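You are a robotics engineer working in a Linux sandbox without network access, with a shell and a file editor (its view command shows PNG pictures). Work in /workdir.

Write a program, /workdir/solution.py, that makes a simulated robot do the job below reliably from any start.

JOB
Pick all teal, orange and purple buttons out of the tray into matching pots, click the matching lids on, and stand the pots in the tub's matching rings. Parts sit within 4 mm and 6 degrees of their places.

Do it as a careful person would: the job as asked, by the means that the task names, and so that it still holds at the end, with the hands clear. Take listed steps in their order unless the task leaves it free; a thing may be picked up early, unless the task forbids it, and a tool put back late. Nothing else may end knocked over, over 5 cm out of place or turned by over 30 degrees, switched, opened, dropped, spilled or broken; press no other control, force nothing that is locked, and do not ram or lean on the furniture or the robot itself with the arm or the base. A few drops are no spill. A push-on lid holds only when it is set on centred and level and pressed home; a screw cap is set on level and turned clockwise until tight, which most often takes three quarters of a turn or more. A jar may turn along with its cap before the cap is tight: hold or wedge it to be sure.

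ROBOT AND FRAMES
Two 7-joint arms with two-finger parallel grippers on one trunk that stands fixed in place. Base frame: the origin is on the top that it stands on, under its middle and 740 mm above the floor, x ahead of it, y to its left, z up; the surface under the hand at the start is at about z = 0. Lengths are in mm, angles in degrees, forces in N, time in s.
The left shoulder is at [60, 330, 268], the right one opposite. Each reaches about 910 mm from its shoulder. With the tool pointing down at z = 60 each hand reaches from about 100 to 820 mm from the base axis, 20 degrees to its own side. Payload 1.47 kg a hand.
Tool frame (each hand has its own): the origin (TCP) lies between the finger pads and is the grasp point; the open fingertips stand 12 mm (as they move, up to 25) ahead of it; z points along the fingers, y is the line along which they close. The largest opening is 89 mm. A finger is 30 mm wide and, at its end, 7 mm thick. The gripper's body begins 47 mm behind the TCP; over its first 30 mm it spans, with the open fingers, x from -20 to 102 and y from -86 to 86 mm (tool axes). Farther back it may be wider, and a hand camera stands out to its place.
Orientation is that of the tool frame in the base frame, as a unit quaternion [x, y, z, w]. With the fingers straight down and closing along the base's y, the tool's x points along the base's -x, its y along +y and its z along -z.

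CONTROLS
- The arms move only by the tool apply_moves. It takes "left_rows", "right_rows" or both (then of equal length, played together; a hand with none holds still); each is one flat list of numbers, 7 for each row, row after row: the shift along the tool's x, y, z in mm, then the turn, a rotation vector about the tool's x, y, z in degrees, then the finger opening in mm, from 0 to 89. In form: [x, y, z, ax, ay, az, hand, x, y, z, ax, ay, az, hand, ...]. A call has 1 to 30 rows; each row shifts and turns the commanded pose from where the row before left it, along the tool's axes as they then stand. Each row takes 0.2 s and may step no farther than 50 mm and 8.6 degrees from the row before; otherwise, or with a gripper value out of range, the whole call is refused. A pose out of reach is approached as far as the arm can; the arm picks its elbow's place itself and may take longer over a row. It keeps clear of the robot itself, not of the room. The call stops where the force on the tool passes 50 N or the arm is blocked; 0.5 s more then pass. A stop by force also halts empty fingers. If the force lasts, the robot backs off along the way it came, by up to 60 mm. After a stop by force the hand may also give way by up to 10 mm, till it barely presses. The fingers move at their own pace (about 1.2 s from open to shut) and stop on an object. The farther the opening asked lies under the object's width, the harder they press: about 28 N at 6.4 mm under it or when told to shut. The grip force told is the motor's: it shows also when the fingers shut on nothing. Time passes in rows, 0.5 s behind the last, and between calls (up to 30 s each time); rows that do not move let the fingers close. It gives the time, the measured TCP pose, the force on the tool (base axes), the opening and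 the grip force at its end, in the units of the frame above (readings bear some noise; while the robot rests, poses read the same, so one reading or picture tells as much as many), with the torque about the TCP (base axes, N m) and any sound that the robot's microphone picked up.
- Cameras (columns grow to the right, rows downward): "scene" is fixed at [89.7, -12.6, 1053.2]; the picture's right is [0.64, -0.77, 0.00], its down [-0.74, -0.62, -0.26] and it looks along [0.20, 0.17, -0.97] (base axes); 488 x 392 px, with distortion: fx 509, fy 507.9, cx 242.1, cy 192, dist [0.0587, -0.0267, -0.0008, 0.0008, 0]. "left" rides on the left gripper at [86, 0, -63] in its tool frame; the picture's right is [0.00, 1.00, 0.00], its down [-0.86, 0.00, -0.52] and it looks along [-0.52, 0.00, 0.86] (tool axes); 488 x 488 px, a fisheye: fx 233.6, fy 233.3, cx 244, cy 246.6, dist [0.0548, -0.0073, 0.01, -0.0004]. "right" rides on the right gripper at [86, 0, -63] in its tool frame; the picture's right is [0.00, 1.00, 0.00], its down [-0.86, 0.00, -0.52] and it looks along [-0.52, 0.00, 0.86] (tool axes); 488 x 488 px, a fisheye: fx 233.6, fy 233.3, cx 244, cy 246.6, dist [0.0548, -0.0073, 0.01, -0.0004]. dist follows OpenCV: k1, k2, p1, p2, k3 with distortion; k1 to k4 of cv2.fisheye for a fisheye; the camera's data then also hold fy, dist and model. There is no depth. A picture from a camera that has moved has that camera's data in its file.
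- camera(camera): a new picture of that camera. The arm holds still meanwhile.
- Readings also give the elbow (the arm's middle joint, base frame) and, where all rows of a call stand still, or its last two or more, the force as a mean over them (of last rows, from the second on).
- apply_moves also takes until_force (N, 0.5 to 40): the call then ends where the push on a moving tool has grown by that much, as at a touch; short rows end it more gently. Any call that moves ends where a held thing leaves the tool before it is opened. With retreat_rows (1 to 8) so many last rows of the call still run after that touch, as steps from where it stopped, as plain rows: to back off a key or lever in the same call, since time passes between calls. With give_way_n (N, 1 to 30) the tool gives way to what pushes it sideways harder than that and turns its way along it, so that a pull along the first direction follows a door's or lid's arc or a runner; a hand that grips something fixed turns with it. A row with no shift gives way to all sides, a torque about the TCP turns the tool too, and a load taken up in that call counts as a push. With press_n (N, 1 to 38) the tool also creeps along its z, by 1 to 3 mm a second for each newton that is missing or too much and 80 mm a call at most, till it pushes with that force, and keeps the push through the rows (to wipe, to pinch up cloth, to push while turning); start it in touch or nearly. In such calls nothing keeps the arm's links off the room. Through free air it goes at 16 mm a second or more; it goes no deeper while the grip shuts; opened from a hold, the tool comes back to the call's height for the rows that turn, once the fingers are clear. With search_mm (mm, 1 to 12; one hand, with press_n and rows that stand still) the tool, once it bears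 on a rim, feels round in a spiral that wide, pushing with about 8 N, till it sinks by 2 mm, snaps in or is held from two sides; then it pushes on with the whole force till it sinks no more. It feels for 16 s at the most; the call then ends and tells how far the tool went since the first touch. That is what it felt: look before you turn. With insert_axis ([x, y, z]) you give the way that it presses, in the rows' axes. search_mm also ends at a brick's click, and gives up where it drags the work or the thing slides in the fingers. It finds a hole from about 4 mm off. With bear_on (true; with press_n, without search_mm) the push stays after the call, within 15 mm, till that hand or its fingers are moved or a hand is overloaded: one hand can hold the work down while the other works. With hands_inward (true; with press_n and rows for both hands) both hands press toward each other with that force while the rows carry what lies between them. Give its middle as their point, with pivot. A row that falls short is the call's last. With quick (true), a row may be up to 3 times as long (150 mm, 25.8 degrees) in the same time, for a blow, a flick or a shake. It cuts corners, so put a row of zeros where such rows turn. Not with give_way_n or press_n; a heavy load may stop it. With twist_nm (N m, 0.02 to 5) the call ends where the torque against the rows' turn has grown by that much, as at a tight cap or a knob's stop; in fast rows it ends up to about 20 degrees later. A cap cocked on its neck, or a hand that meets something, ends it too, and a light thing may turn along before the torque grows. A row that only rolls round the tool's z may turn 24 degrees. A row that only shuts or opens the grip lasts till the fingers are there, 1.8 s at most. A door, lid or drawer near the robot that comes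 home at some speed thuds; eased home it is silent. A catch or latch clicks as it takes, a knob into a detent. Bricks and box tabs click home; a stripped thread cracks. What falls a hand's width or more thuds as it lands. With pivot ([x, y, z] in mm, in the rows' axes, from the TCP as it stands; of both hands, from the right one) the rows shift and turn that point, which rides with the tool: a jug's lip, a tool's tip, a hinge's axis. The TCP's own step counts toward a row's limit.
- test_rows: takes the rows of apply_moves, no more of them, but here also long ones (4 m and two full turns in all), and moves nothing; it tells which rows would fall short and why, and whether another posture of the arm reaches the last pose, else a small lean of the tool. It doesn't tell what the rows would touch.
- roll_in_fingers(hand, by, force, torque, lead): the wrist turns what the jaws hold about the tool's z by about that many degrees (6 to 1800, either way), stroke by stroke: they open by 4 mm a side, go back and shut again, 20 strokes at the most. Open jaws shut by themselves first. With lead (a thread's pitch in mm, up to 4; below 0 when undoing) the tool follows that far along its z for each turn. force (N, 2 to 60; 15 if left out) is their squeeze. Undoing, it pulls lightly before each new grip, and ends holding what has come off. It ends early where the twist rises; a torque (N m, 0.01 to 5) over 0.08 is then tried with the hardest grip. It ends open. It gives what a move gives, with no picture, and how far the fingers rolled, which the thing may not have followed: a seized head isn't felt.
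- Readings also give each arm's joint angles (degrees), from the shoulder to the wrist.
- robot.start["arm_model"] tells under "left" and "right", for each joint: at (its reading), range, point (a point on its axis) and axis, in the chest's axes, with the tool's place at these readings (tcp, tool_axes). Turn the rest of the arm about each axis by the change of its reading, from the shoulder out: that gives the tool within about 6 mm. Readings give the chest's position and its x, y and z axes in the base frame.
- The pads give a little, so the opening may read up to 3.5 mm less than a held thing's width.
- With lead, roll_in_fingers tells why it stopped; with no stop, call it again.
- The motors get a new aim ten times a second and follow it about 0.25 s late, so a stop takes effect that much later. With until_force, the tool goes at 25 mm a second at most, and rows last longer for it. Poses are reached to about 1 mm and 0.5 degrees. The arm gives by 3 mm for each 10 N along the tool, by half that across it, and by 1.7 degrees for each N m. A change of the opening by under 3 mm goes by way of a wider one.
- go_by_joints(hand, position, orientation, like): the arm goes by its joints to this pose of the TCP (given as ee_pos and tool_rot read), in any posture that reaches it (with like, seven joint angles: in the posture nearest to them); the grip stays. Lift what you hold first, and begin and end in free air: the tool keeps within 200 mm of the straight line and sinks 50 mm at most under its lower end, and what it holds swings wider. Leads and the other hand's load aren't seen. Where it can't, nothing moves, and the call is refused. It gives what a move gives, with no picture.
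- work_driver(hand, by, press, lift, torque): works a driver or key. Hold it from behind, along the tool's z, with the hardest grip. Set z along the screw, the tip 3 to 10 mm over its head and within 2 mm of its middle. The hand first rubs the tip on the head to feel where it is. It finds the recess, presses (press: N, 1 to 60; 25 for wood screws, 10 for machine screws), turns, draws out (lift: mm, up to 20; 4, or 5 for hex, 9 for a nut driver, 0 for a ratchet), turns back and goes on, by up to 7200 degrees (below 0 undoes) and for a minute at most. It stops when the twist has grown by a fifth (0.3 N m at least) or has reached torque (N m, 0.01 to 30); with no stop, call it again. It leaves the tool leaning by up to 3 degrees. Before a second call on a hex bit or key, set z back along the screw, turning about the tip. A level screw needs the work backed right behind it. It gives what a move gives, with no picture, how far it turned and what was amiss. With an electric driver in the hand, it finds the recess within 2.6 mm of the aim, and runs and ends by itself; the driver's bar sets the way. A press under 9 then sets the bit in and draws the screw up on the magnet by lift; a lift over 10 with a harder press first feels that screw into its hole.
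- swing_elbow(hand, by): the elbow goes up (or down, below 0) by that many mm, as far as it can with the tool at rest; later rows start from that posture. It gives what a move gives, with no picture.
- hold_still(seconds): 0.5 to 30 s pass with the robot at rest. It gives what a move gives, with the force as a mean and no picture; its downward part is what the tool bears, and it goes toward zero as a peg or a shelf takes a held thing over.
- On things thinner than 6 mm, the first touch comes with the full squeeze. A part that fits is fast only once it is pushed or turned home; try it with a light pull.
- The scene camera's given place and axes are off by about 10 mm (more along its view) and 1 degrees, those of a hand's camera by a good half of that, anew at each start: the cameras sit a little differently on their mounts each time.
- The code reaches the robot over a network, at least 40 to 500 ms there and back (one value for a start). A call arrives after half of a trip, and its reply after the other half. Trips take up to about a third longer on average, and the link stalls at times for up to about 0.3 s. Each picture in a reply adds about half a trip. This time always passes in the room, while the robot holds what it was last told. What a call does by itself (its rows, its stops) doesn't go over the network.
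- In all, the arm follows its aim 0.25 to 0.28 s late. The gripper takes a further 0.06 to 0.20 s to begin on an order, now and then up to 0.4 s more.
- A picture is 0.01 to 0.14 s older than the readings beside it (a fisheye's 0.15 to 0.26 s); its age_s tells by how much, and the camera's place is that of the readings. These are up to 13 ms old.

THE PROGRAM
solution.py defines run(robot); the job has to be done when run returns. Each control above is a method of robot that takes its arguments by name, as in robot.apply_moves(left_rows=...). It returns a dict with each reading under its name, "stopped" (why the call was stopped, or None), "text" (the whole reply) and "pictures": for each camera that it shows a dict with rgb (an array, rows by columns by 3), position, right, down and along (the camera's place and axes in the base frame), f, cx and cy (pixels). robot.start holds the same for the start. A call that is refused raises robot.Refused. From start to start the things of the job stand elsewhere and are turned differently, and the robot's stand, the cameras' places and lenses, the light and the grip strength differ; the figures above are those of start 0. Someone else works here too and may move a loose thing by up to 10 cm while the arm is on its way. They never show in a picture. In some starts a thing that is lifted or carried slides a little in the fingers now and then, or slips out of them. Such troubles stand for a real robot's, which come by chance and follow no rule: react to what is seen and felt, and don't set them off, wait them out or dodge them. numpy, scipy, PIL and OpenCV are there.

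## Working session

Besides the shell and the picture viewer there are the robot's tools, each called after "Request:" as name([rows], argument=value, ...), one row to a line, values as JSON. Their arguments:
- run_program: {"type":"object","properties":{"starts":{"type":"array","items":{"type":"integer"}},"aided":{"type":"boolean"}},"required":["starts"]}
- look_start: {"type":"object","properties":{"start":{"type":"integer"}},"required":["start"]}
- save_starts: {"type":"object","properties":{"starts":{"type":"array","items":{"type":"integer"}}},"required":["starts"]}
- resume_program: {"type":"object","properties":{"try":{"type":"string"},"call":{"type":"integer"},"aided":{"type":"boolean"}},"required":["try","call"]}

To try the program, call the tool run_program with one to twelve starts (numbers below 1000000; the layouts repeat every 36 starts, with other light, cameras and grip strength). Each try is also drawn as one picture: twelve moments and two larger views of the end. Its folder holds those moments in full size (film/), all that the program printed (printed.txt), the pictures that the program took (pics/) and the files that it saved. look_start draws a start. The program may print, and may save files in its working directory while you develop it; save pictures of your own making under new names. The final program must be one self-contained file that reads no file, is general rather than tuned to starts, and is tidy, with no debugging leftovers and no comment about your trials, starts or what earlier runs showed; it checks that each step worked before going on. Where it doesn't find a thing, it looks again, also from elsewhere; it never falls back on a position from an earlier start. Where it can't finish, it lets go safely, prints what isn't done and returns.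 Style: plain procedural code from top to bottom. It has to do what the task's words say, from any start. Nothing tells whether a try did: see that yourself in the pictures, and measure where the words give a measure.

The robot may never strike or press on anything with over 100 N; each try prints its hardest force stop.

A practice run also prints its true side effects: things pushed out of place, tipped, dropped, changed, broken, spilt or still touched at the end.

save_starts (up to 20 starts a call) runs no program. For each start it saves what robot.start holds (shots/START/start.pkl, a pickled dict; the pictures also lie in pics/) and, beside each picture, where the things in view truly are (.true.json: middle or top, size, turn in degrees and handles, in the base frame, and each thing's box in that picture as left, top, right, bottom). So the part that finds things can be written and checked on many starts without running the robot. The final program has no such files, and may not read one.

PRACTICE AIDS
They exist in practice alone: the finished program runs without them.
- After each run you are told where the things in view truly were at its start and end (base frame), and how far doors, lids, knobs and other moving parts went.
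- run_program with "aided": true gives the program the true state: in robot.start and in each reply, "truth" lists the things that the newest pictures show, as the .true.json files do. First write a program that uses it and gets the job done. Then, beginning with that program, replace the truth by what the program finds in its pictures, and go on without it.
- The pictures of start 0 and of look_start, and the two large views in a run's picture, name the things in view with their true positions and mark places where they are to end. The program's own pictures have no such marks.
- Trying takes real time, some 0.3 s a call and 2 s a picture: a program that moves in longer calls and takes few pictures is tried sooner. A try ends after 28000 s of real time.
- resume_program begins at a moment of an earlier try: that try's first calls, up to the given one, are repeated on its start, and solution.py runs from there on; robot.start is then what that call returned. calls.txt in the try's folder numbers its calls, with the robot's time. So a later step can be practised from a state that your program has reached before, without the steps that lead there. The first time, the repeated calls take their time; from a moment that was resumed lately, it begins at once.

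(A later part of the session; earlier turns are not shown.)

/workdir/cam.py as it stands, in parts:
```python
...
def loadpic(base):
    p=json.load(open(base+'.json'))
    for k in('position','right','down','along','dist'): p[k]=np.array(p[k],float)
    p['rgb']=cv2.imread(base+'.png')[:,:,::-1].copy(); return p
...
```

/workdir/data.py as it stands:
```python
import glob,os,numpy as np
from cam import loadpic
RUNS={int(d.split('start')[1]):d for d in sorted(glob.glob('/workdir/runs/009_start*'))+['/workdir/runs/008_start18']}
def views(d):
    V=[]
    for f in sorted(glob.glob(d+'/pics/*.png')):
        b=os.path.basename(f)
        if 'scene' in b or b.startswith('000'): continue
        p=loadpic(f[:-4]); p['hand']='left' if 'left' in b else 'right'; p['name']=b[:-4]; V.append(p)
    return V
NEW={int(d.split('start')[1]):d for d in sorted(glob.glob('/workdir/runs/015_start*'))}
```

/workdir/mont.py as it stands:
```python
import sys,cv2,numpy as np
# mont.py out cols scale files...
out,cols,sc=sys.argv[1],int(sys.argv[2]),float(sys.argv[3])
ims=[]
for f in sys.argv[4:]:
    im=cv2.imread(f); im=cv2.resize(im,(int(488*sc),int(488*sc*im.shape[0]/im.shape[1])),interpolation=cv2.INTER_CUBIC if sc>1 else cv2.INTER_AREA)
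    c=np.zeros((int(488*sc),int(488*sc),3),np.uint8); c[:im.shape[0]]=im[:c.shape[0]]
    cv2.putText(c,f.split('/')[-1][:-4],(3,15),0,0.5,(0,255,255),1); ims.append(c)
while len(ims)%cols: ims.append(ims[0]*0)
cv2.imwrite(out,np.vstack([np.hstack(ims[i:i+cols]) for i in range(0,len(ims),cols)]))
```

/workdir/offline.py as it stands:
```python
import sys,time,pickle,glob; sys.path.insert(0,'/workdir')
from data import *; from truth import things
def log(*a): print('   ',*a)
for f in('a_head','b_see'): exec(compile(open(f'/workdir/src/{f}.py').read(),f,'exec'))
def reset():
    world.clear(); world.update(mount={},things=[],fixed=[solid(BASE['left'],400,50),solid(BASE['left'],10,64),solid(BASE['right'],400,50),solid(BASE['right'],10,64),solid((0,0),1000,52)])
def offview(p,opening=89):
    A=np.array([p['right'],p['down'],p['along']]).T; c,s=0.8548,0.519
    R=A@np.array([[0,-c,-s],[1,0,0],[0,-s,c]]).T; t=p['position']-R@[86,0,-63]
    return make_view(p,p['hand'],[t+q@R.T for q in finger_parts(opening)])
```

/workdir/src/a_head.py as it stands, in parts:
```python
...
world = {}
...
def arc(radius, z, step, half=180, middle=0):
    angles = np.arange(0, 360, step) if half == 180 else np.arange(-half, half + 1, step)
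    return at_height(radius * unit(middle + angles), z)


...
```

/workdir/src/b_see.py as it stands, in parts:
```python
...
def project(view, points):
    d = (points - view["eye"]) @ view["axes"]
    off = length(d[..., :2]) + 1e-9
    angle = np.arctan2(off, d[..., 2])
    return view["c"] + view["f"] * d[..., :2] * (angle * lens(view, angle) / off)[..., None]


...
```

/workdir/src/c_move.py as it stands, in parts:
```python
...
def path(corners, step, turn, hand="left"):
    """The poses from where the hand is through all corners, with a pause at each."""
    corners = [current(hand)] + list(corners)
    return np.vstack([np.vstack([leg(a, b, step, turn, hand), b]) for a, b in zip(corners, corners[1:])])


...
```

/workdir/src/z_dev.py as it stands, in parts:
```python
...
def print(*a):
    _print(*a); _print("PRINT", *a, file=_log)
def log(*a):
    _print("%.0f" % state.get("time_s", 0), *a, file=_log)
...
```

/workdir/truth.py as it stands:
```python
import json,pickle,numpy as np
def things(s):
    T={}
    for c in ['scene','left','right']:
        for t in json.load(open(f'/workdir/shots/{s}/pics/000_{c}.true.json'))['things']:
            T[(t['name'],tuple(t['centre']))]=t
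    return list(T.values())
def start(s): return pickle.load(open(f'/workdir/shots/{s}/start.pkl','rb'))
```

View /workdir/runs/016_start0/film.png

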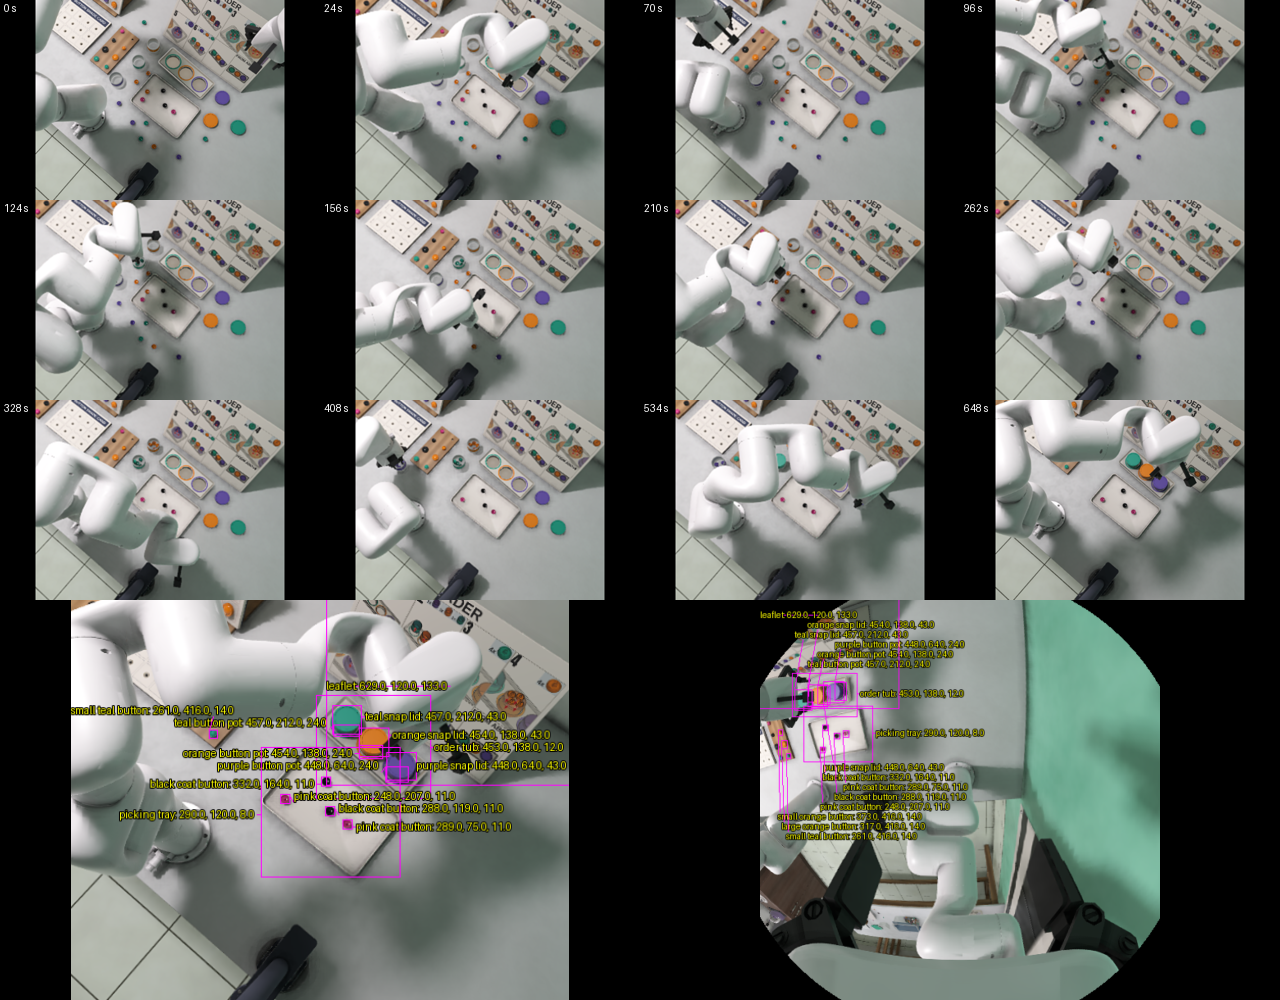

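```bash
cd /workdir && ls -l --time-style=full-iso runs/016_start0 | cut -c30-120; ls -l --time-style=full-iso runs/016_start0/pics/*left.png | sed -n '1,3p;$p' | cut -c30-130; python3 - <<'E'
import re
L=open('runs/016_start0/log.txt').read().split('\n')
for a,b in zip(L,L[1:]):
    if (' over ' in b or 'SURVEY' in b) or (' . ' in a and 405<int(a.split()[0])<450): print(re.sub(r'\s+',' ',a)[:130])
E
P=($(ls runs/016_start0/pics/*_left.png)); python3 mont.py tmp/m2.png 4 0.9 ${P[16]} ${P[26]} ${P[41]} ${P[44]} ${P[63]} ${P[66]} ${P[69]} ${P[72]}
```

```text
095 1970-01-01 00:00:00.000000000 +0000 calls.txt
096 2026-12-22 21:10:18.218052440 +0000 film
794 1970-01-01 00:00:00.000000000 +0000 film.png
656 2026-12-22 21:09:45.190051047 +0000 log.txt
096 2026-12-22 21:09:42.701254148 +0000 pics
 49 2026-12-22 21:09:45.190051047 +0000 printed.txt
516 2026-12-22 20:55:31.724447212 +0000 solution.py
92 1970-01-01 00:00:00.000000000 +0000 runs/016_start0/pics/000_left.png
34 1970-01-01 00:00:00.000000000 +0000 runs/016_start0/pics/011_left.png
38 1970-01-01 00:00:00.000000000 +0000 runs/016_start0/pics/014_left.png
00 1970-01-01 00:00:00.000000000 +0000 runs/016_start0/pics/496_left.png
12 . r 8 [278.9, -350.0, 616.5, -5.2, 0.4] w 88.8 Fz -0.3 [-4, -17, 0, 61, 0, 135, 0] 
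75 . l 16 [280.5, -91.2, 92.7, 194.8, -0.0] w 31.4 Fz -0.6 [-65, -20, 126, 124, 23, 45, -119] 
89 . l 12 [370.0, 329.1, 105.5, 255.0, 0.0] w 18.7 Fz 0.7 [-120, 37, 117, 155, -42, 52, -72] 
103 . l 16 [529.3, 435.8, 95.2, -15.3, -0.3] w 32.2 Fz -0.4 [-66, 22, 56, 123, -26, 46, -9] 
115 . l 6 [354.9, 331.1, 101.9, -29.9, 0.0] w 18.2 Fz 0.6 [-50, -34, 54, 159, 37, 49, -58] 
128 . l 10 [120.6, 109.1, 95.6, -90.0, -0.2] w 31.9 Fz 1.0 [37, -49, 45, 171, 41, 56, -45] 
145 . l 12 [355.0, 318.3, 107.8, -15.2, 0.0] w 19.0 Fz -0.3 [-10, -23, 13, 161, 8, 42, -19] 
156 . l 7 [184.1, 136.3, 97.1, -0.1, 0.1] w 31.5 Fz 0.0 [23, -48, 42, 171, 37, 54, 30] 
172 . l 10 [374.2, 315.7, 101.6, 59.9, -0.5] w 18.9 Fz -0.1 [-16, -18, 19, 157, 10, 40, 54] 
183 . l 10 [129.0, 50.0, 96.0, -0.0, -0.2] w 32.1 Fz 0.6 [33, -30, 46, 161, 31, 45, 52] 
198 . l 15 [467.7, 335.2, 101.6, 74.8, 0.1] w 18.6 Fz 0.4 [-26, 0, 26, 140, 0, 40, 74] 
210 . l 6 [288.6, 280.1, 98.2, 89.8, 0.4] w 31.7 Fz 0.4 [-10, -41, 29, 172, 24, 48, 84] 
225 . l 7 [454.0, 333.1, 105.6, 105.2, 0.1] w 18.4 Fz -0.8 [-33, -3, 33, 142, 2, 40, 102] 
237 . l 6 [290.8, 211.5, 102.5, 89.8, 0.0] w 32.0 Fz 0.2 [-5, -37, 38, 166, 30, 48, 94] 
251 . l 6 [459.5, 318.4, 103.5, 105.2, -0.1] w 19.0 Fz 0.5 [-35, -2, 37, 142, 2, 39, 105] 
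262 . l 4 [348.9, 272.7, 95.5, 90.1, 0.2] w 31.7 Fz 0.3 [-22, -25, 36, 161, 22, 41, 85] 
274 . l 4 [464.5, 326.3, 100.9, 105.2, 0.2] w 18.3 Fz -0.3 [-38, 0, 38, 140, 0, 39, 105] 
293 . l 2 [246.5, 344.3, 107.0, 240.3, -0.1] w 67.8 Fz -0.1 [1, -59, -8, 179, -8, 58, -118] 
310 . l 14 [196.4, 511.3, 93.8, -45.3, 0.1] w 53.7 Fz -0.2 [0, -68, -62, 169, -59, 74, -54] 
324 . l 19 [159.8, -52.8, 93.1, 209.8, 0.0] w 31.5 Fz 0.4 [113, -1, -38, 143, -1, 37, -73] 
342 . l 22 [206.4, 519.5, 105.5, -15.4, -0.3] w 18.7 Fz -0.2 [0, -61, -58, 166, -53, 69, -26] 
354 . l 13 [175.6, 273.1, 99.3, -15.2, -20.0] w 32.6 Fz -0.4 [39, -48, -20, 174, -11, 72, 18] 
369 . l 16 [188.3, 510.4, 103.3, 74.7, -0.2] w 18.2 Fz 0.8 [-22, -51, -39, 172, -35, 57, 46] 
383 . l 19 [148.1, 177.7, 96.5, -45.0, -0.1] w 32.3 Fz 0.5 [83, -67, -34, 181, -34, 66, 38] 
401 . l 21 [190.5, 505.5, 102.0, 74.9, -0.3] w 18.8 Fz 0.0 [12, -98, -67, 167, -69, 102, 75] 
406 . l 5 {'until_force': 3} [189.8, 503.7, 72.1, 75.3, 0.3] w 18.8 Fz -0.7 [8, -97, -75, 170, -77, 99, 74] 
408 . l 1 [189.9, 503.7, 72.1, 75.2, 0.3] w 29.5 Fz -0.7 [8, -97, -75, 170, -77, 99, 74] 
409 . l 3 [190.9, 504.0, 115.0, 75.2, 0.3] w 29.5 Fz -0.4 [13, -98, -63, 167, -66, 103, 77] 
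409 locate pic 49 purple pot fit 0.97 share 1.00 shift [0.2 0.2] ERR prior [-0.3 0.3] best [-0.3 0.3] found [-0.1 0.5] z 21.0 tilt
412 . l 8 [410.1, 665.6, 223.2, 84.1, -0.4] w 89.0 Fz 0.3 [67, -70, -72, 107, -65, 100, 84] 
414 . l 4 [404.6, 544.7, 216.2, 83.8, 0.2] w 89.0 Fz -0.2 [65, -70, -66, 125, -60, 96, 100] 
417 . l 5 [412.3, 404.5, 220.3, 84.1, 0.3] w 89.0 Fz -0.1 [73, -65, -61, 134, -53, 91, 118] 
419 . l 5 [410.6, 266.0, 222.9, 84.1, -0.2] w 89.0 Fz -0.1 [89, -56, -60, 134, -46, 84, 135] 
421 . l 5 [411.4, 126.2, 218.3, 83.8, 0.2] w 89.0 Fz -1.3 [112, -42, -68, 127, -40, 75, 147] 
424 . l 5 [409.4, -15.1, 220.7, 83.8, 0.1] w 89.0 Fz 0.0 [149, -32, -91, 111, -34, 71, 153] 
426 . l 5 [409.6, -137.0, 220.0, 64.1, -10.0] w 89.0 Fz 0.7 [174, -45, -103, 93, -37, 70, 139] 
433 . l 23 [261.6, -35.4, 219.6, 264.1, 0.2] w 89.0 Fz 0.1 [158, -66, -68, 123, -58, 93, 11] 
435 . l 4 [260.3, 94.7, 219.0, 263.7, 0.2] w 89.0 Fz -0.4 [133, -78, -55, 141, -55, 101, 6] 
437 . l 5 [256.8, 235.9, 220.2, 264.2, -0.1] w 89.0 Fz 0.9 [110, -97, -43, 152, -49, 116, -6] 
440 . l 5 [289.3, 374.4, 220.2, 264.1, -0.0] w 89.0 Fz 0.2 [78, -99, -44, 150, -52, 119, -40] 
443 . l 5 [263.9, 515.6, 219.4, 263.8, -0.2] w 89.0 Fz -0.3 [53, -99, -48, 144, -59, 121, -72] 
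453 . l 18 [403.7, -166.2, 91.9, 210.1, -0.1] w 72.8 Fz 0.2 [63, 34, -9, 93, 6, 53, -98] 
471 . l 15 [360.7, 325.1, 99.4, 269.9, 0.1] w 58.9 Fz 0.5 [32, -24, -33, 160, -19, 41, -74] 
486 . l 10 [356.5, -63.6, 93.2, 240.3, -0.0] w 72.7 Fz -0.3 [65, 15, -12, 121, 4, 43, -70] 
502 . l 14 [464.8, 324.0, 100.8, -45.2, -0.0] w 58.0 Fz 0.7 [35, 0, -34, 140, 0, 39, -44] 
530 . l 10 [463.5, -45.4, 93.8, 269.8, -0.0] w 73.0 Fz 0.1 [51, 24, -9, 107, 5, 47, -50] 
548 . l 22 [196.1, 510.0, 101.2, -0.1, 0.1] w 58.2 Fz 1.2 [-23, -48, -36, 172, -32, 54, -29] 
564 . l 8 [361.4, 320.3, 121.1, -45.3, -0.0] w 72.5 Fz -0.4 [21, -25, -20, 159, -12, 45, -34] 
579 . l 7 [460.7, 212.9, 103.8, -59.9, 0.1] w 58.7 Fz -1.0 [32, 1, -16, 137, 0, 40, -44] 
591 . l 4 [459.0, 320.7, 120.3, -60.1, 0.3] w 71.4 Fz -0.6 [24, -4, -22, 140, -2, 43, -57] 
604 . l 13 [450.3, 137.8, 98.4, -89.7, -0.2] w 58.7 Fz -1.1 [40, 5, -13, 134, 1, 40, -64] 
619 . l 14 [195.6, 509.9, 118.4, -14.9, -0.1] w 71.7 Fz 0.2 [-23, -50, -33, 170, -30, 58, -44] 
635 . l 21 [445.5, 65.7, 103.5, 254.7, 0.1] w 58.7 Fz 1.0 [68, 11, -35, 127, 10, 43, -78] 
```

View /workdir/tmp/m2.png

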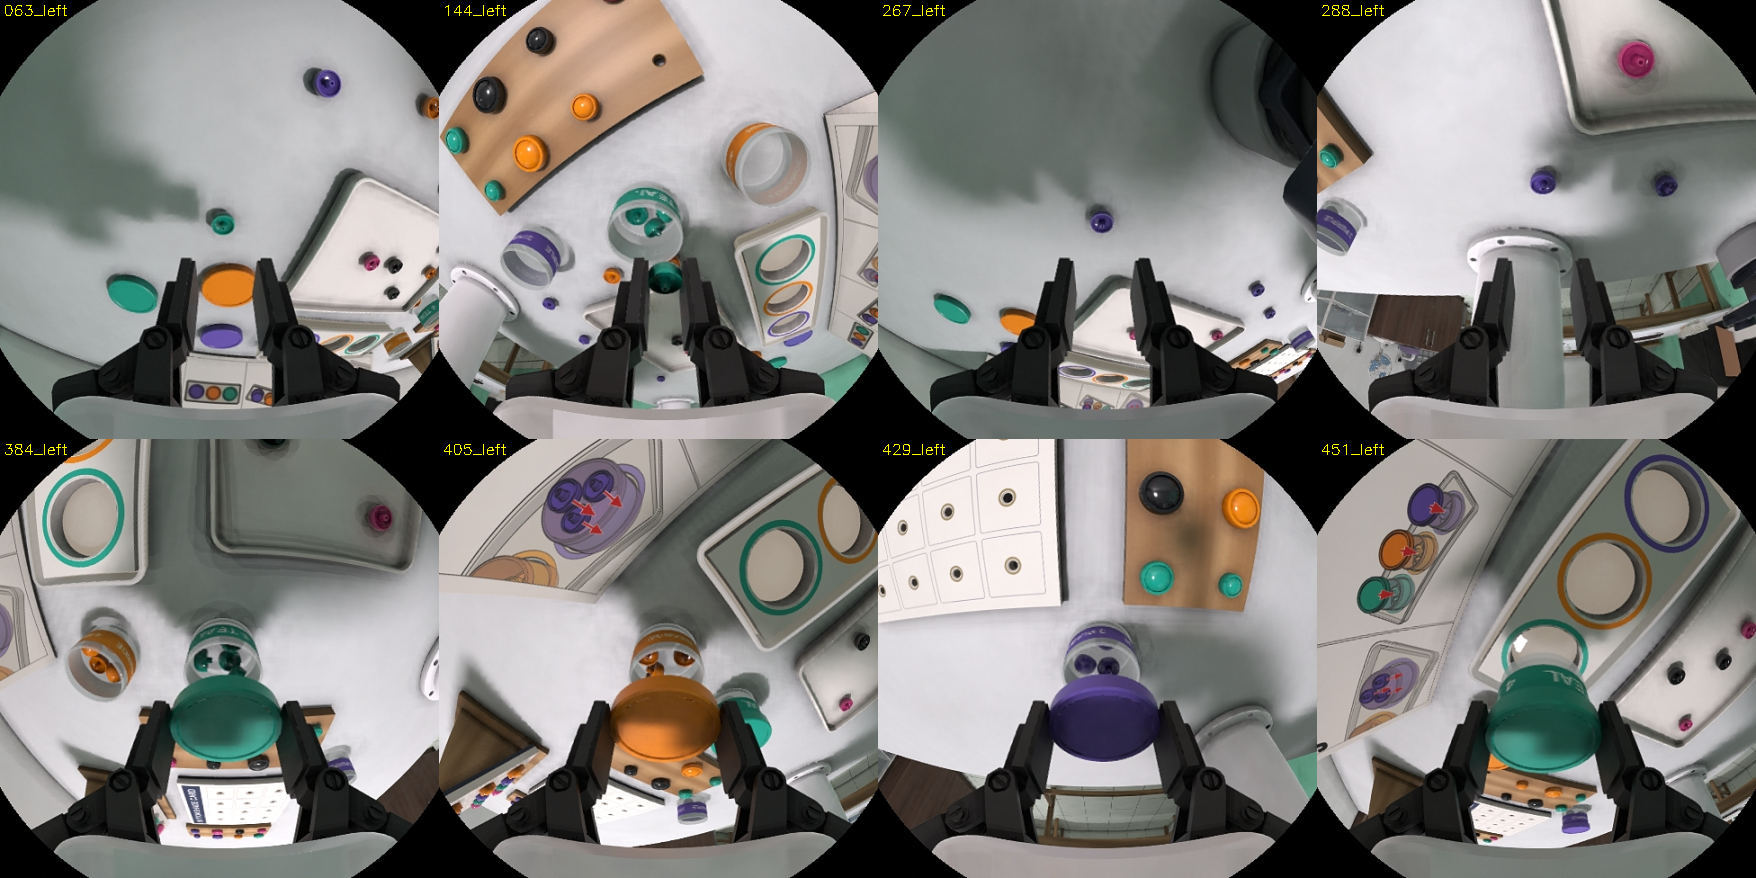

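```bash
cd /workdir && cat > tmp/fk.py <<'E'
import numpy as np,re,sys
sys.path.insert(0,'/workdir')
from truth import start
from scipy.spatial.transform import Rotation as Ro
from scipy.optimize import least_squares
M=start(2)['arm_model']['left']; P=np.array(M['point'])+[0,0,268]; A=np.array(M['axis']); Q=np.array(M['at'])
def fk(q):
    p=np.array(M['tcp'])+[0,0,268]; R=np.array(M['tool_axes']).T
    for i in range(6,-1,-1):
        T=Ro.from_rotvec(A[i]/np.linalg.norm(A[i])*(q[i]-Q[i]),degrees=True).as_matrix(); p=P[i]+T@(p-P[i]); R=T@R
    return p,R
if __name__=='__main__':
  L=open('/workdir/runs/016_start0/log.txt').read().split('\n')
  for a,b in zip(L,L[1:]):
    if ' over ' in b:
        q=np.array(eval(re.findall(r'\[[^\]]*\]',a)[1]),float); p,R=fk(q)
        phi=np.degrees(np.arctan2(p[1]-330,p[0]-60)); rel=(np.degrees(np.arctan2(R[1,0],R[0,0]))-phi+180)%360-180
        like=np.array([-phi,-20,0,125,0,75,rel])
        f=lambda x:np.r_[fk(x)[0]-p,Ro.from_matrix(fk(x)[1].T@R).as_rotvec(degrees=True)*5,(x-like)*0.01]
        g=least_squares(f,like).x
        D=np.array([fk(q+(g-q)*t)[0]-p for t in np.linspace(0,1,11)])
        print(q.astype(int)[:3],g.astype(int)[:3],'xy %.0f z %.0f..%.0f'%(np.hypot(D[:,0],D[:,1]).max(),D[:,2].min(),D[:,2].max()))
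E
python3 tmp/fk.py | paste - - | column -t -s$'\t' | head -22; awk '$1>=153 && $1<=183' runs/016_start0/log.txt | sed 's/  */ /g' | cut -c1-120; awk '$1>=486 && $1<=527' runs/016_start0/log.txt | grep '  \. ' | sed 's/  */ /g; s/\[[-0-9]*, [-0-9]*, [-0-9]*, [-0-9]*, [-0-9]*, [-0-9]*, [-0-9]*\]//' | cut -c1-330
```

```text
153 . l 3 [354.9, 313.7, 116.9, -15.3, 0.0] w 29.7 Fz 0.2 [-9, -25, 13, 160, 8, 44, -18] 
153 locate pic 24 teal pot fit 0.85 share 0.99 shift [-0. 0.1] ERR prior [-0.1 -0.4] best [-0.1 -0.4] found [-0.1 -0.2] 
153 PICK teal button [182. 132.]
156 . l 7 [184.1, 136.3, 97.1, -0.1, 0.1] w 31.5 Fz 0.0 [23, -48, 42, 171, 37, 54, 30] 
156 over [182. 132. 26. 0. 0.] twist 58.0 room 10.0 margin 56.0
156 locate pic 25 teal button fit 1.00 share 0.53 shift [-2.7 -0. ] ERR prior [ 0.5 -0.5] best [-1. -0.3] found [-2.3 -0
159 . l 7 {'until_force': 4} [178.0, 129.2, 42.8, -0.1, 0.0] w 31.5 Fz 0.0 [32, -27, 37, 174, 32, 31, 38] 
161 . l 3 {'until_force': 4} [180.4, 131.9, 45.2, 0.3, 0.0] w 31.5 Fz -0.5 [32, -28, 36, 175, 31, 32, 38] 
162 . l 2 {'until_force': 4} [179.5, 132.7, 45.1, -0.1, 0.0] w 31.5 Fz -1.0 [32, -28, 36, 175, 32, 32, 38] 
164 . l 9 {'until_force': 3} [181.0, 133.3, 25.2, -0.1, 0.0] w 31.5 Fz 1.1 [31, -20, 38, 175, 32, 24, 37] 
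165 . l 2 {'until_force': 4} [179.2, 131.8, 26.4, -0.1, 0.0] w 31.5 Fz 0.0 [31, -21, 38, 175, 32, 25, 38] 
166 . l 2 {'until_force': 4} [179.2, 131.9, 26.4, 0.5, 0.0] w 31.5 Fz 0.2 [31, -21, 38, 175, 32, 25, 38] 
168 . l 1 [179.1, 131.7, 27.4, 0.5, 0.0] w 18.9 Fz -0.1 [31, -21, 38, 175, 32, 25, 38] 
169 . l 4 [176.9, 130.6, 85.1, 0.5, 0.0] w 18.9 Fz 0.7 [34, -40, 33, 173, 29, 46, 39] 
172 . l 10 [374.2, 315.7, 101.6, 59.9, -0.5] w 18.9 Fz -0.1 [-16, -18, 19, 157, 10, 40, 54] 
172 over [369. 314. 72. 60. 0.] twist 63.0 room 32.4 margin 88.0
172 locate pic 26 teal pot fit 0.98 share 1.00 shift [0.1 0.4] ERR prior [ 0.3 -0.2] best [ 0.3 -0.2] found [0.4 0.2] z 
174 . l 4 {'until_force': 4} [367.7, 314.2, 79.4, 59.7, 0.3] w 18.9 Fz 0.1 [-16, -16, 20, 160, 9, 34, 56] 
176 . l 2 {'until_force': 4} [369.9, 314.4, 79.2, 60.1, 0.2] w 18.9 Fz -0.1 [-16, -15, 20, 160, 9, 34, 56] 
177 . l 5 {'until_force': 3} [367.6, 315.4, 72.3, 60.1, -0.2] w 18.9 Fz -0.4 [-16, -14, 20, 160, 9, 33, 55] 
179 . l 1 [367.6, 315.5, 72.2, 60.1, -0.4] w 30.4 Fz 0.4 [-16, -14, 20, 160, 9, 33, 55] 
180 . l 3 [367.2, 314.2, 116.8, 60.1, -0.2] w 30.4 Fz -0.2 [-15, -22, 18, 158, 10, 44, 54] 
180 locate pic 27 teal pot fit 0.91 share 0.99 shift [ 0.3 -0.1] ERR prior [0.4 0.2] best [0.4 0.2] found [0.7 0. ] z 21
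180 PICK orange button [130. 48.]
183 . l 10 [129.0, 50.0, 96.0, -0.0, -0.2] w 32.1 Fz 0.6 [33, -30, 46, 161, 31, 45, 52] 
183 over [130. 48. 26. 0. 0.] twist 76.0 room 25.4 margin 75.0
183 locate pic 28 orange button fit 1.00 share 0.71 shift [0.7 0.5] ERR prior [-1. -0.4] best [-1.4 0.3] found [-0.3 0.2
486 . l 10 [356.5, -63.6, 93.2, 240.3, -0.0] w 72.7 Fz -0.3  
489 . l 7 {'until_force': 4} [358.3, -62.3, 34.8, 239.8, 0.1] w 72.7 Fz -0.1  
490 . l 2 {'until_force': 4} [358.1, -62.5, 36.9, 239.8, 0.1] w 72.7 Fz 0.0  
493 . l 7 {'until_force': 3} [357.8, -62.8, 23.8, 240.3, 0.0] w 72.7 Fz 0.1  
494 . l 2 {'until_force': 4} [357.0, -62.2, 21.8, 239.7, -0.5] w 72.7 Fz 0.1  
495 . l 2 {'until_force': 4} [358.8, -63.7, 22.6, 240.3, 0.1] w 72.7 Fz 0.9  
496 . l 1 [358.8, -63.7, 22.6, 240.3, 0.1] w 58.0 Fz 0.7  
498 . l 4 [357.8, -62.5, 80.3, 240.3, 0.1] w 58.0 Fz -0.1  
502 . l 14 [464.8, 324.0, 100.8, -45.2, -0.0] w 58.0 Fz 0.7  
504 . l 4 {'until_force': 4} [457.1, 324.6, 70.7, -44.8, 0.0] w 58.0 Fz 0.5  
505 . l 2 {'until_force': 4} [460.2, 324.5, 71.0, -45.3, -0.2] w 58.0 Fz -0.3  
506 . l 2 {'until_force': 4} [459.7, 325.0, 72.1, -44.8, -0.1] w 58.0 Fz -0.4  
508 . l 7 {'until_force': 3} [459.6, 325.6, 64.7, -44.8, 0.0] w 58.0 Fz 0.4  stopped in row 5 (left hand): the force on the tool changed by as much as was asked; the commanded pose now lies on the row's line, as far along as the tool got ["stopped in row 5 (left hand): the force on the tool changed by as much as was asked; the c
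522 . l 5 {'press_n': 16, 'search_mm': 5} [456.6, 323.1, 58.5, -46.0, 2.0] w 58.0 Fz -0.2  stopped in row 5 (left hand): it sank and bears again, or is held from two sides; the commanded pose is now the measured one ['the left tool went since the first touch: [-4.2, -1.7, -5.8]', 'heard: snap', 'stopped in row 5 (left hand): it 
524 . l 3 {'press_n': 16} [458.9, 322.1, 56.9, -46.0, 2.2] w 58.0 Fz 14.2  
525 . l 1 [459.0, 322.2, 57.1, -46.0, 2.1] w 70.4 Fz 0.9  
527 . l 3 [458.2, 324.3, 95.7, -46.1, 2.0] w 70.4 Fz 0.3  bash: column: command not found
```

```bash
cd /workdir && python3 tmp/fk.py | paste - - | head -22; cat > tmp/h.py <<'E'
exec(open('/workdir/offline.py').read())
from cam import loadpic
import re
reset(); world['mount']['left']=np.array([-1.7,-2.6,5.4,-0.4,-0.5,-0.2])
F=sorted(glob.glob('/workdir/runs/016_start0/pics/*_left.png'))
def tool(p):
    A=np.array([p['right'],p['down'],p['along']]).T; c,s=0.8548,0.519
    R=A@np.array([[0,-c,-s],[1,0,0],[0,-s,c]]).T; return p['position']-R@[86,0,-63],R
ims=[]
for i,col,kind in((63,'teal','lid'),(66,'orange','lid'),(69,'purple','lid'),(72,'teal','closed'),(16,'teal','button'),(41,'purple','button')):
    p=loadpic(F[i][:-4]); p['hand']='left'; v=offview(p,58 if kind!='button' else 32); t,R=tool(p)
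    im=cv2.resize(p['rgb'],None,fx=4,fy=4,interpolation=cv2.INTER_CUBIC)[:,:,::-1].copy(); im[cv2.resize(v['clear'],None,fx=4,fy=4)<128]//=2
    if kind=='lid': P=t+np.vstack([arc(29.3,22.6,5),arc(29.3,12.1,5)])@R.T
    elif kind=='closed': P=t+np.vstack([arc(29.3,15,5),arc(29.3,4.5,5),arc(27,35,5),arc(27,50,5)])@R.T
    else: P=np.vstack([arc(9.5,3.5,15),arc(9.5,10,15)])+{16:[284,-91,0],41:[161,-53,0]}[i]
    U=(project(v,P)+0.5)*4-0.5
    for u in U: cv2.circle(im,(int(u[0]),int(u[1])),1,(0,0,255),-1)
    c=U.mean(0).astype(int); ims.append(im[c[1]-280:c[1]+280,c[0]-290:c[0]+290] if kind!='button' else cv2.resize(im[c[1]-112:c[1]+112,c[0]-116:c[0]+116],(580,560)))
cv2.imwrite('tmp/m2.png',np.vstack([np.hstack(ims[:3]),np.hstack(ims[3:])]))
E
python3 tmp/h.py
```

```text
[-65 -20 126] [62 11  0] xy 26 z 0..120	[-120   37  117] [  0 -18   0] xy 96 z -106..0
[-66  22  56] [-12  12   0] xy 11 z -22..0	[-50 -34  54] [  0 -21   0] xy 5 z 0..19
[ 37 -49  45] [ 74 -38   0] xy 1 z 0..12	[-10 -23  13] [  2 -22   0] xy 0 z 0..1
[ 23 -48  42] [ 56 -39   0] xy 1 z 0..10	[-16 -18  19] [  2 -17   0] xy 0 z 0..1
[ 33 -30  46] [ 75 -22   0] xy 3 z 0..12	[-26   0  26] [0 0 0] xy 0 z 0..0
[-10 -41  29] [ 12 -37   0] xy 1 z 0..4	[-33  -3  33] [ 0 -2  0] xy 0 z 0..1
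[ -5 -37  38] [ 28 -30   0] xy 1 z 0..8	[-35  -2  37] [ 1 -1  0] xy 0 z 0..1
[-22 -25  36] [ 10 -20   0] xy 2 z 0..6	[-38   0  38] [0 0 0] xy 0 z 0..0
[  1 -59  -8] [ -4 -58   0] xy 0 z 0..0	[  0 -68 -62] [-54 -39   0] xy 4 z 0..33
[113  -1 -38] [75  0  0] xy 0 z 0..0	[  0 -61 -58] [-53 -37   0] xy 3 z 0..29
[ 39 -48 -20] [ 24 -45  -2] xy 0 z 0..1	[-22 -51 -39] [-53 -43   0] xy 1 z 0..9
[ 83 -67 -34] [ 60 -61   0] xy 2 z 0..5	[ 12 -98 -67] [-54 -43   0] xy 20 z 0..55
[63 34 -9] [55 33  0] xy 0 z -1..0	[ 32 -24 -33] [  1 -20   0] xy 1 z 0..5
[ 65  15 -12] [53 14  0] xy 0 z -1..0	[ 35   0 -34] [1 0 0] xy 0 z -0..0
[51 24 -9] [42 23  0] xy 0 z -1..0	[-23 -48 -36] [-51 -41   0] xy 1 z 0..7
[ 21 -25 -20] [  1 -23   0] xy 0 z 0..2	[ 32   1 -16] [15  0  0] xy 0 z -0..0
[ 24  -4 -22] [ 2 -3  0] xy 0 z 0..1	[ 40   5 -13] [27  4  0] xy 0 z -0..0
[-23 -50 -33] [-52 -44   0] xy 1 z 0..7	[ 68  11 -35] [33  9  0] xy 2 z -4..0
```

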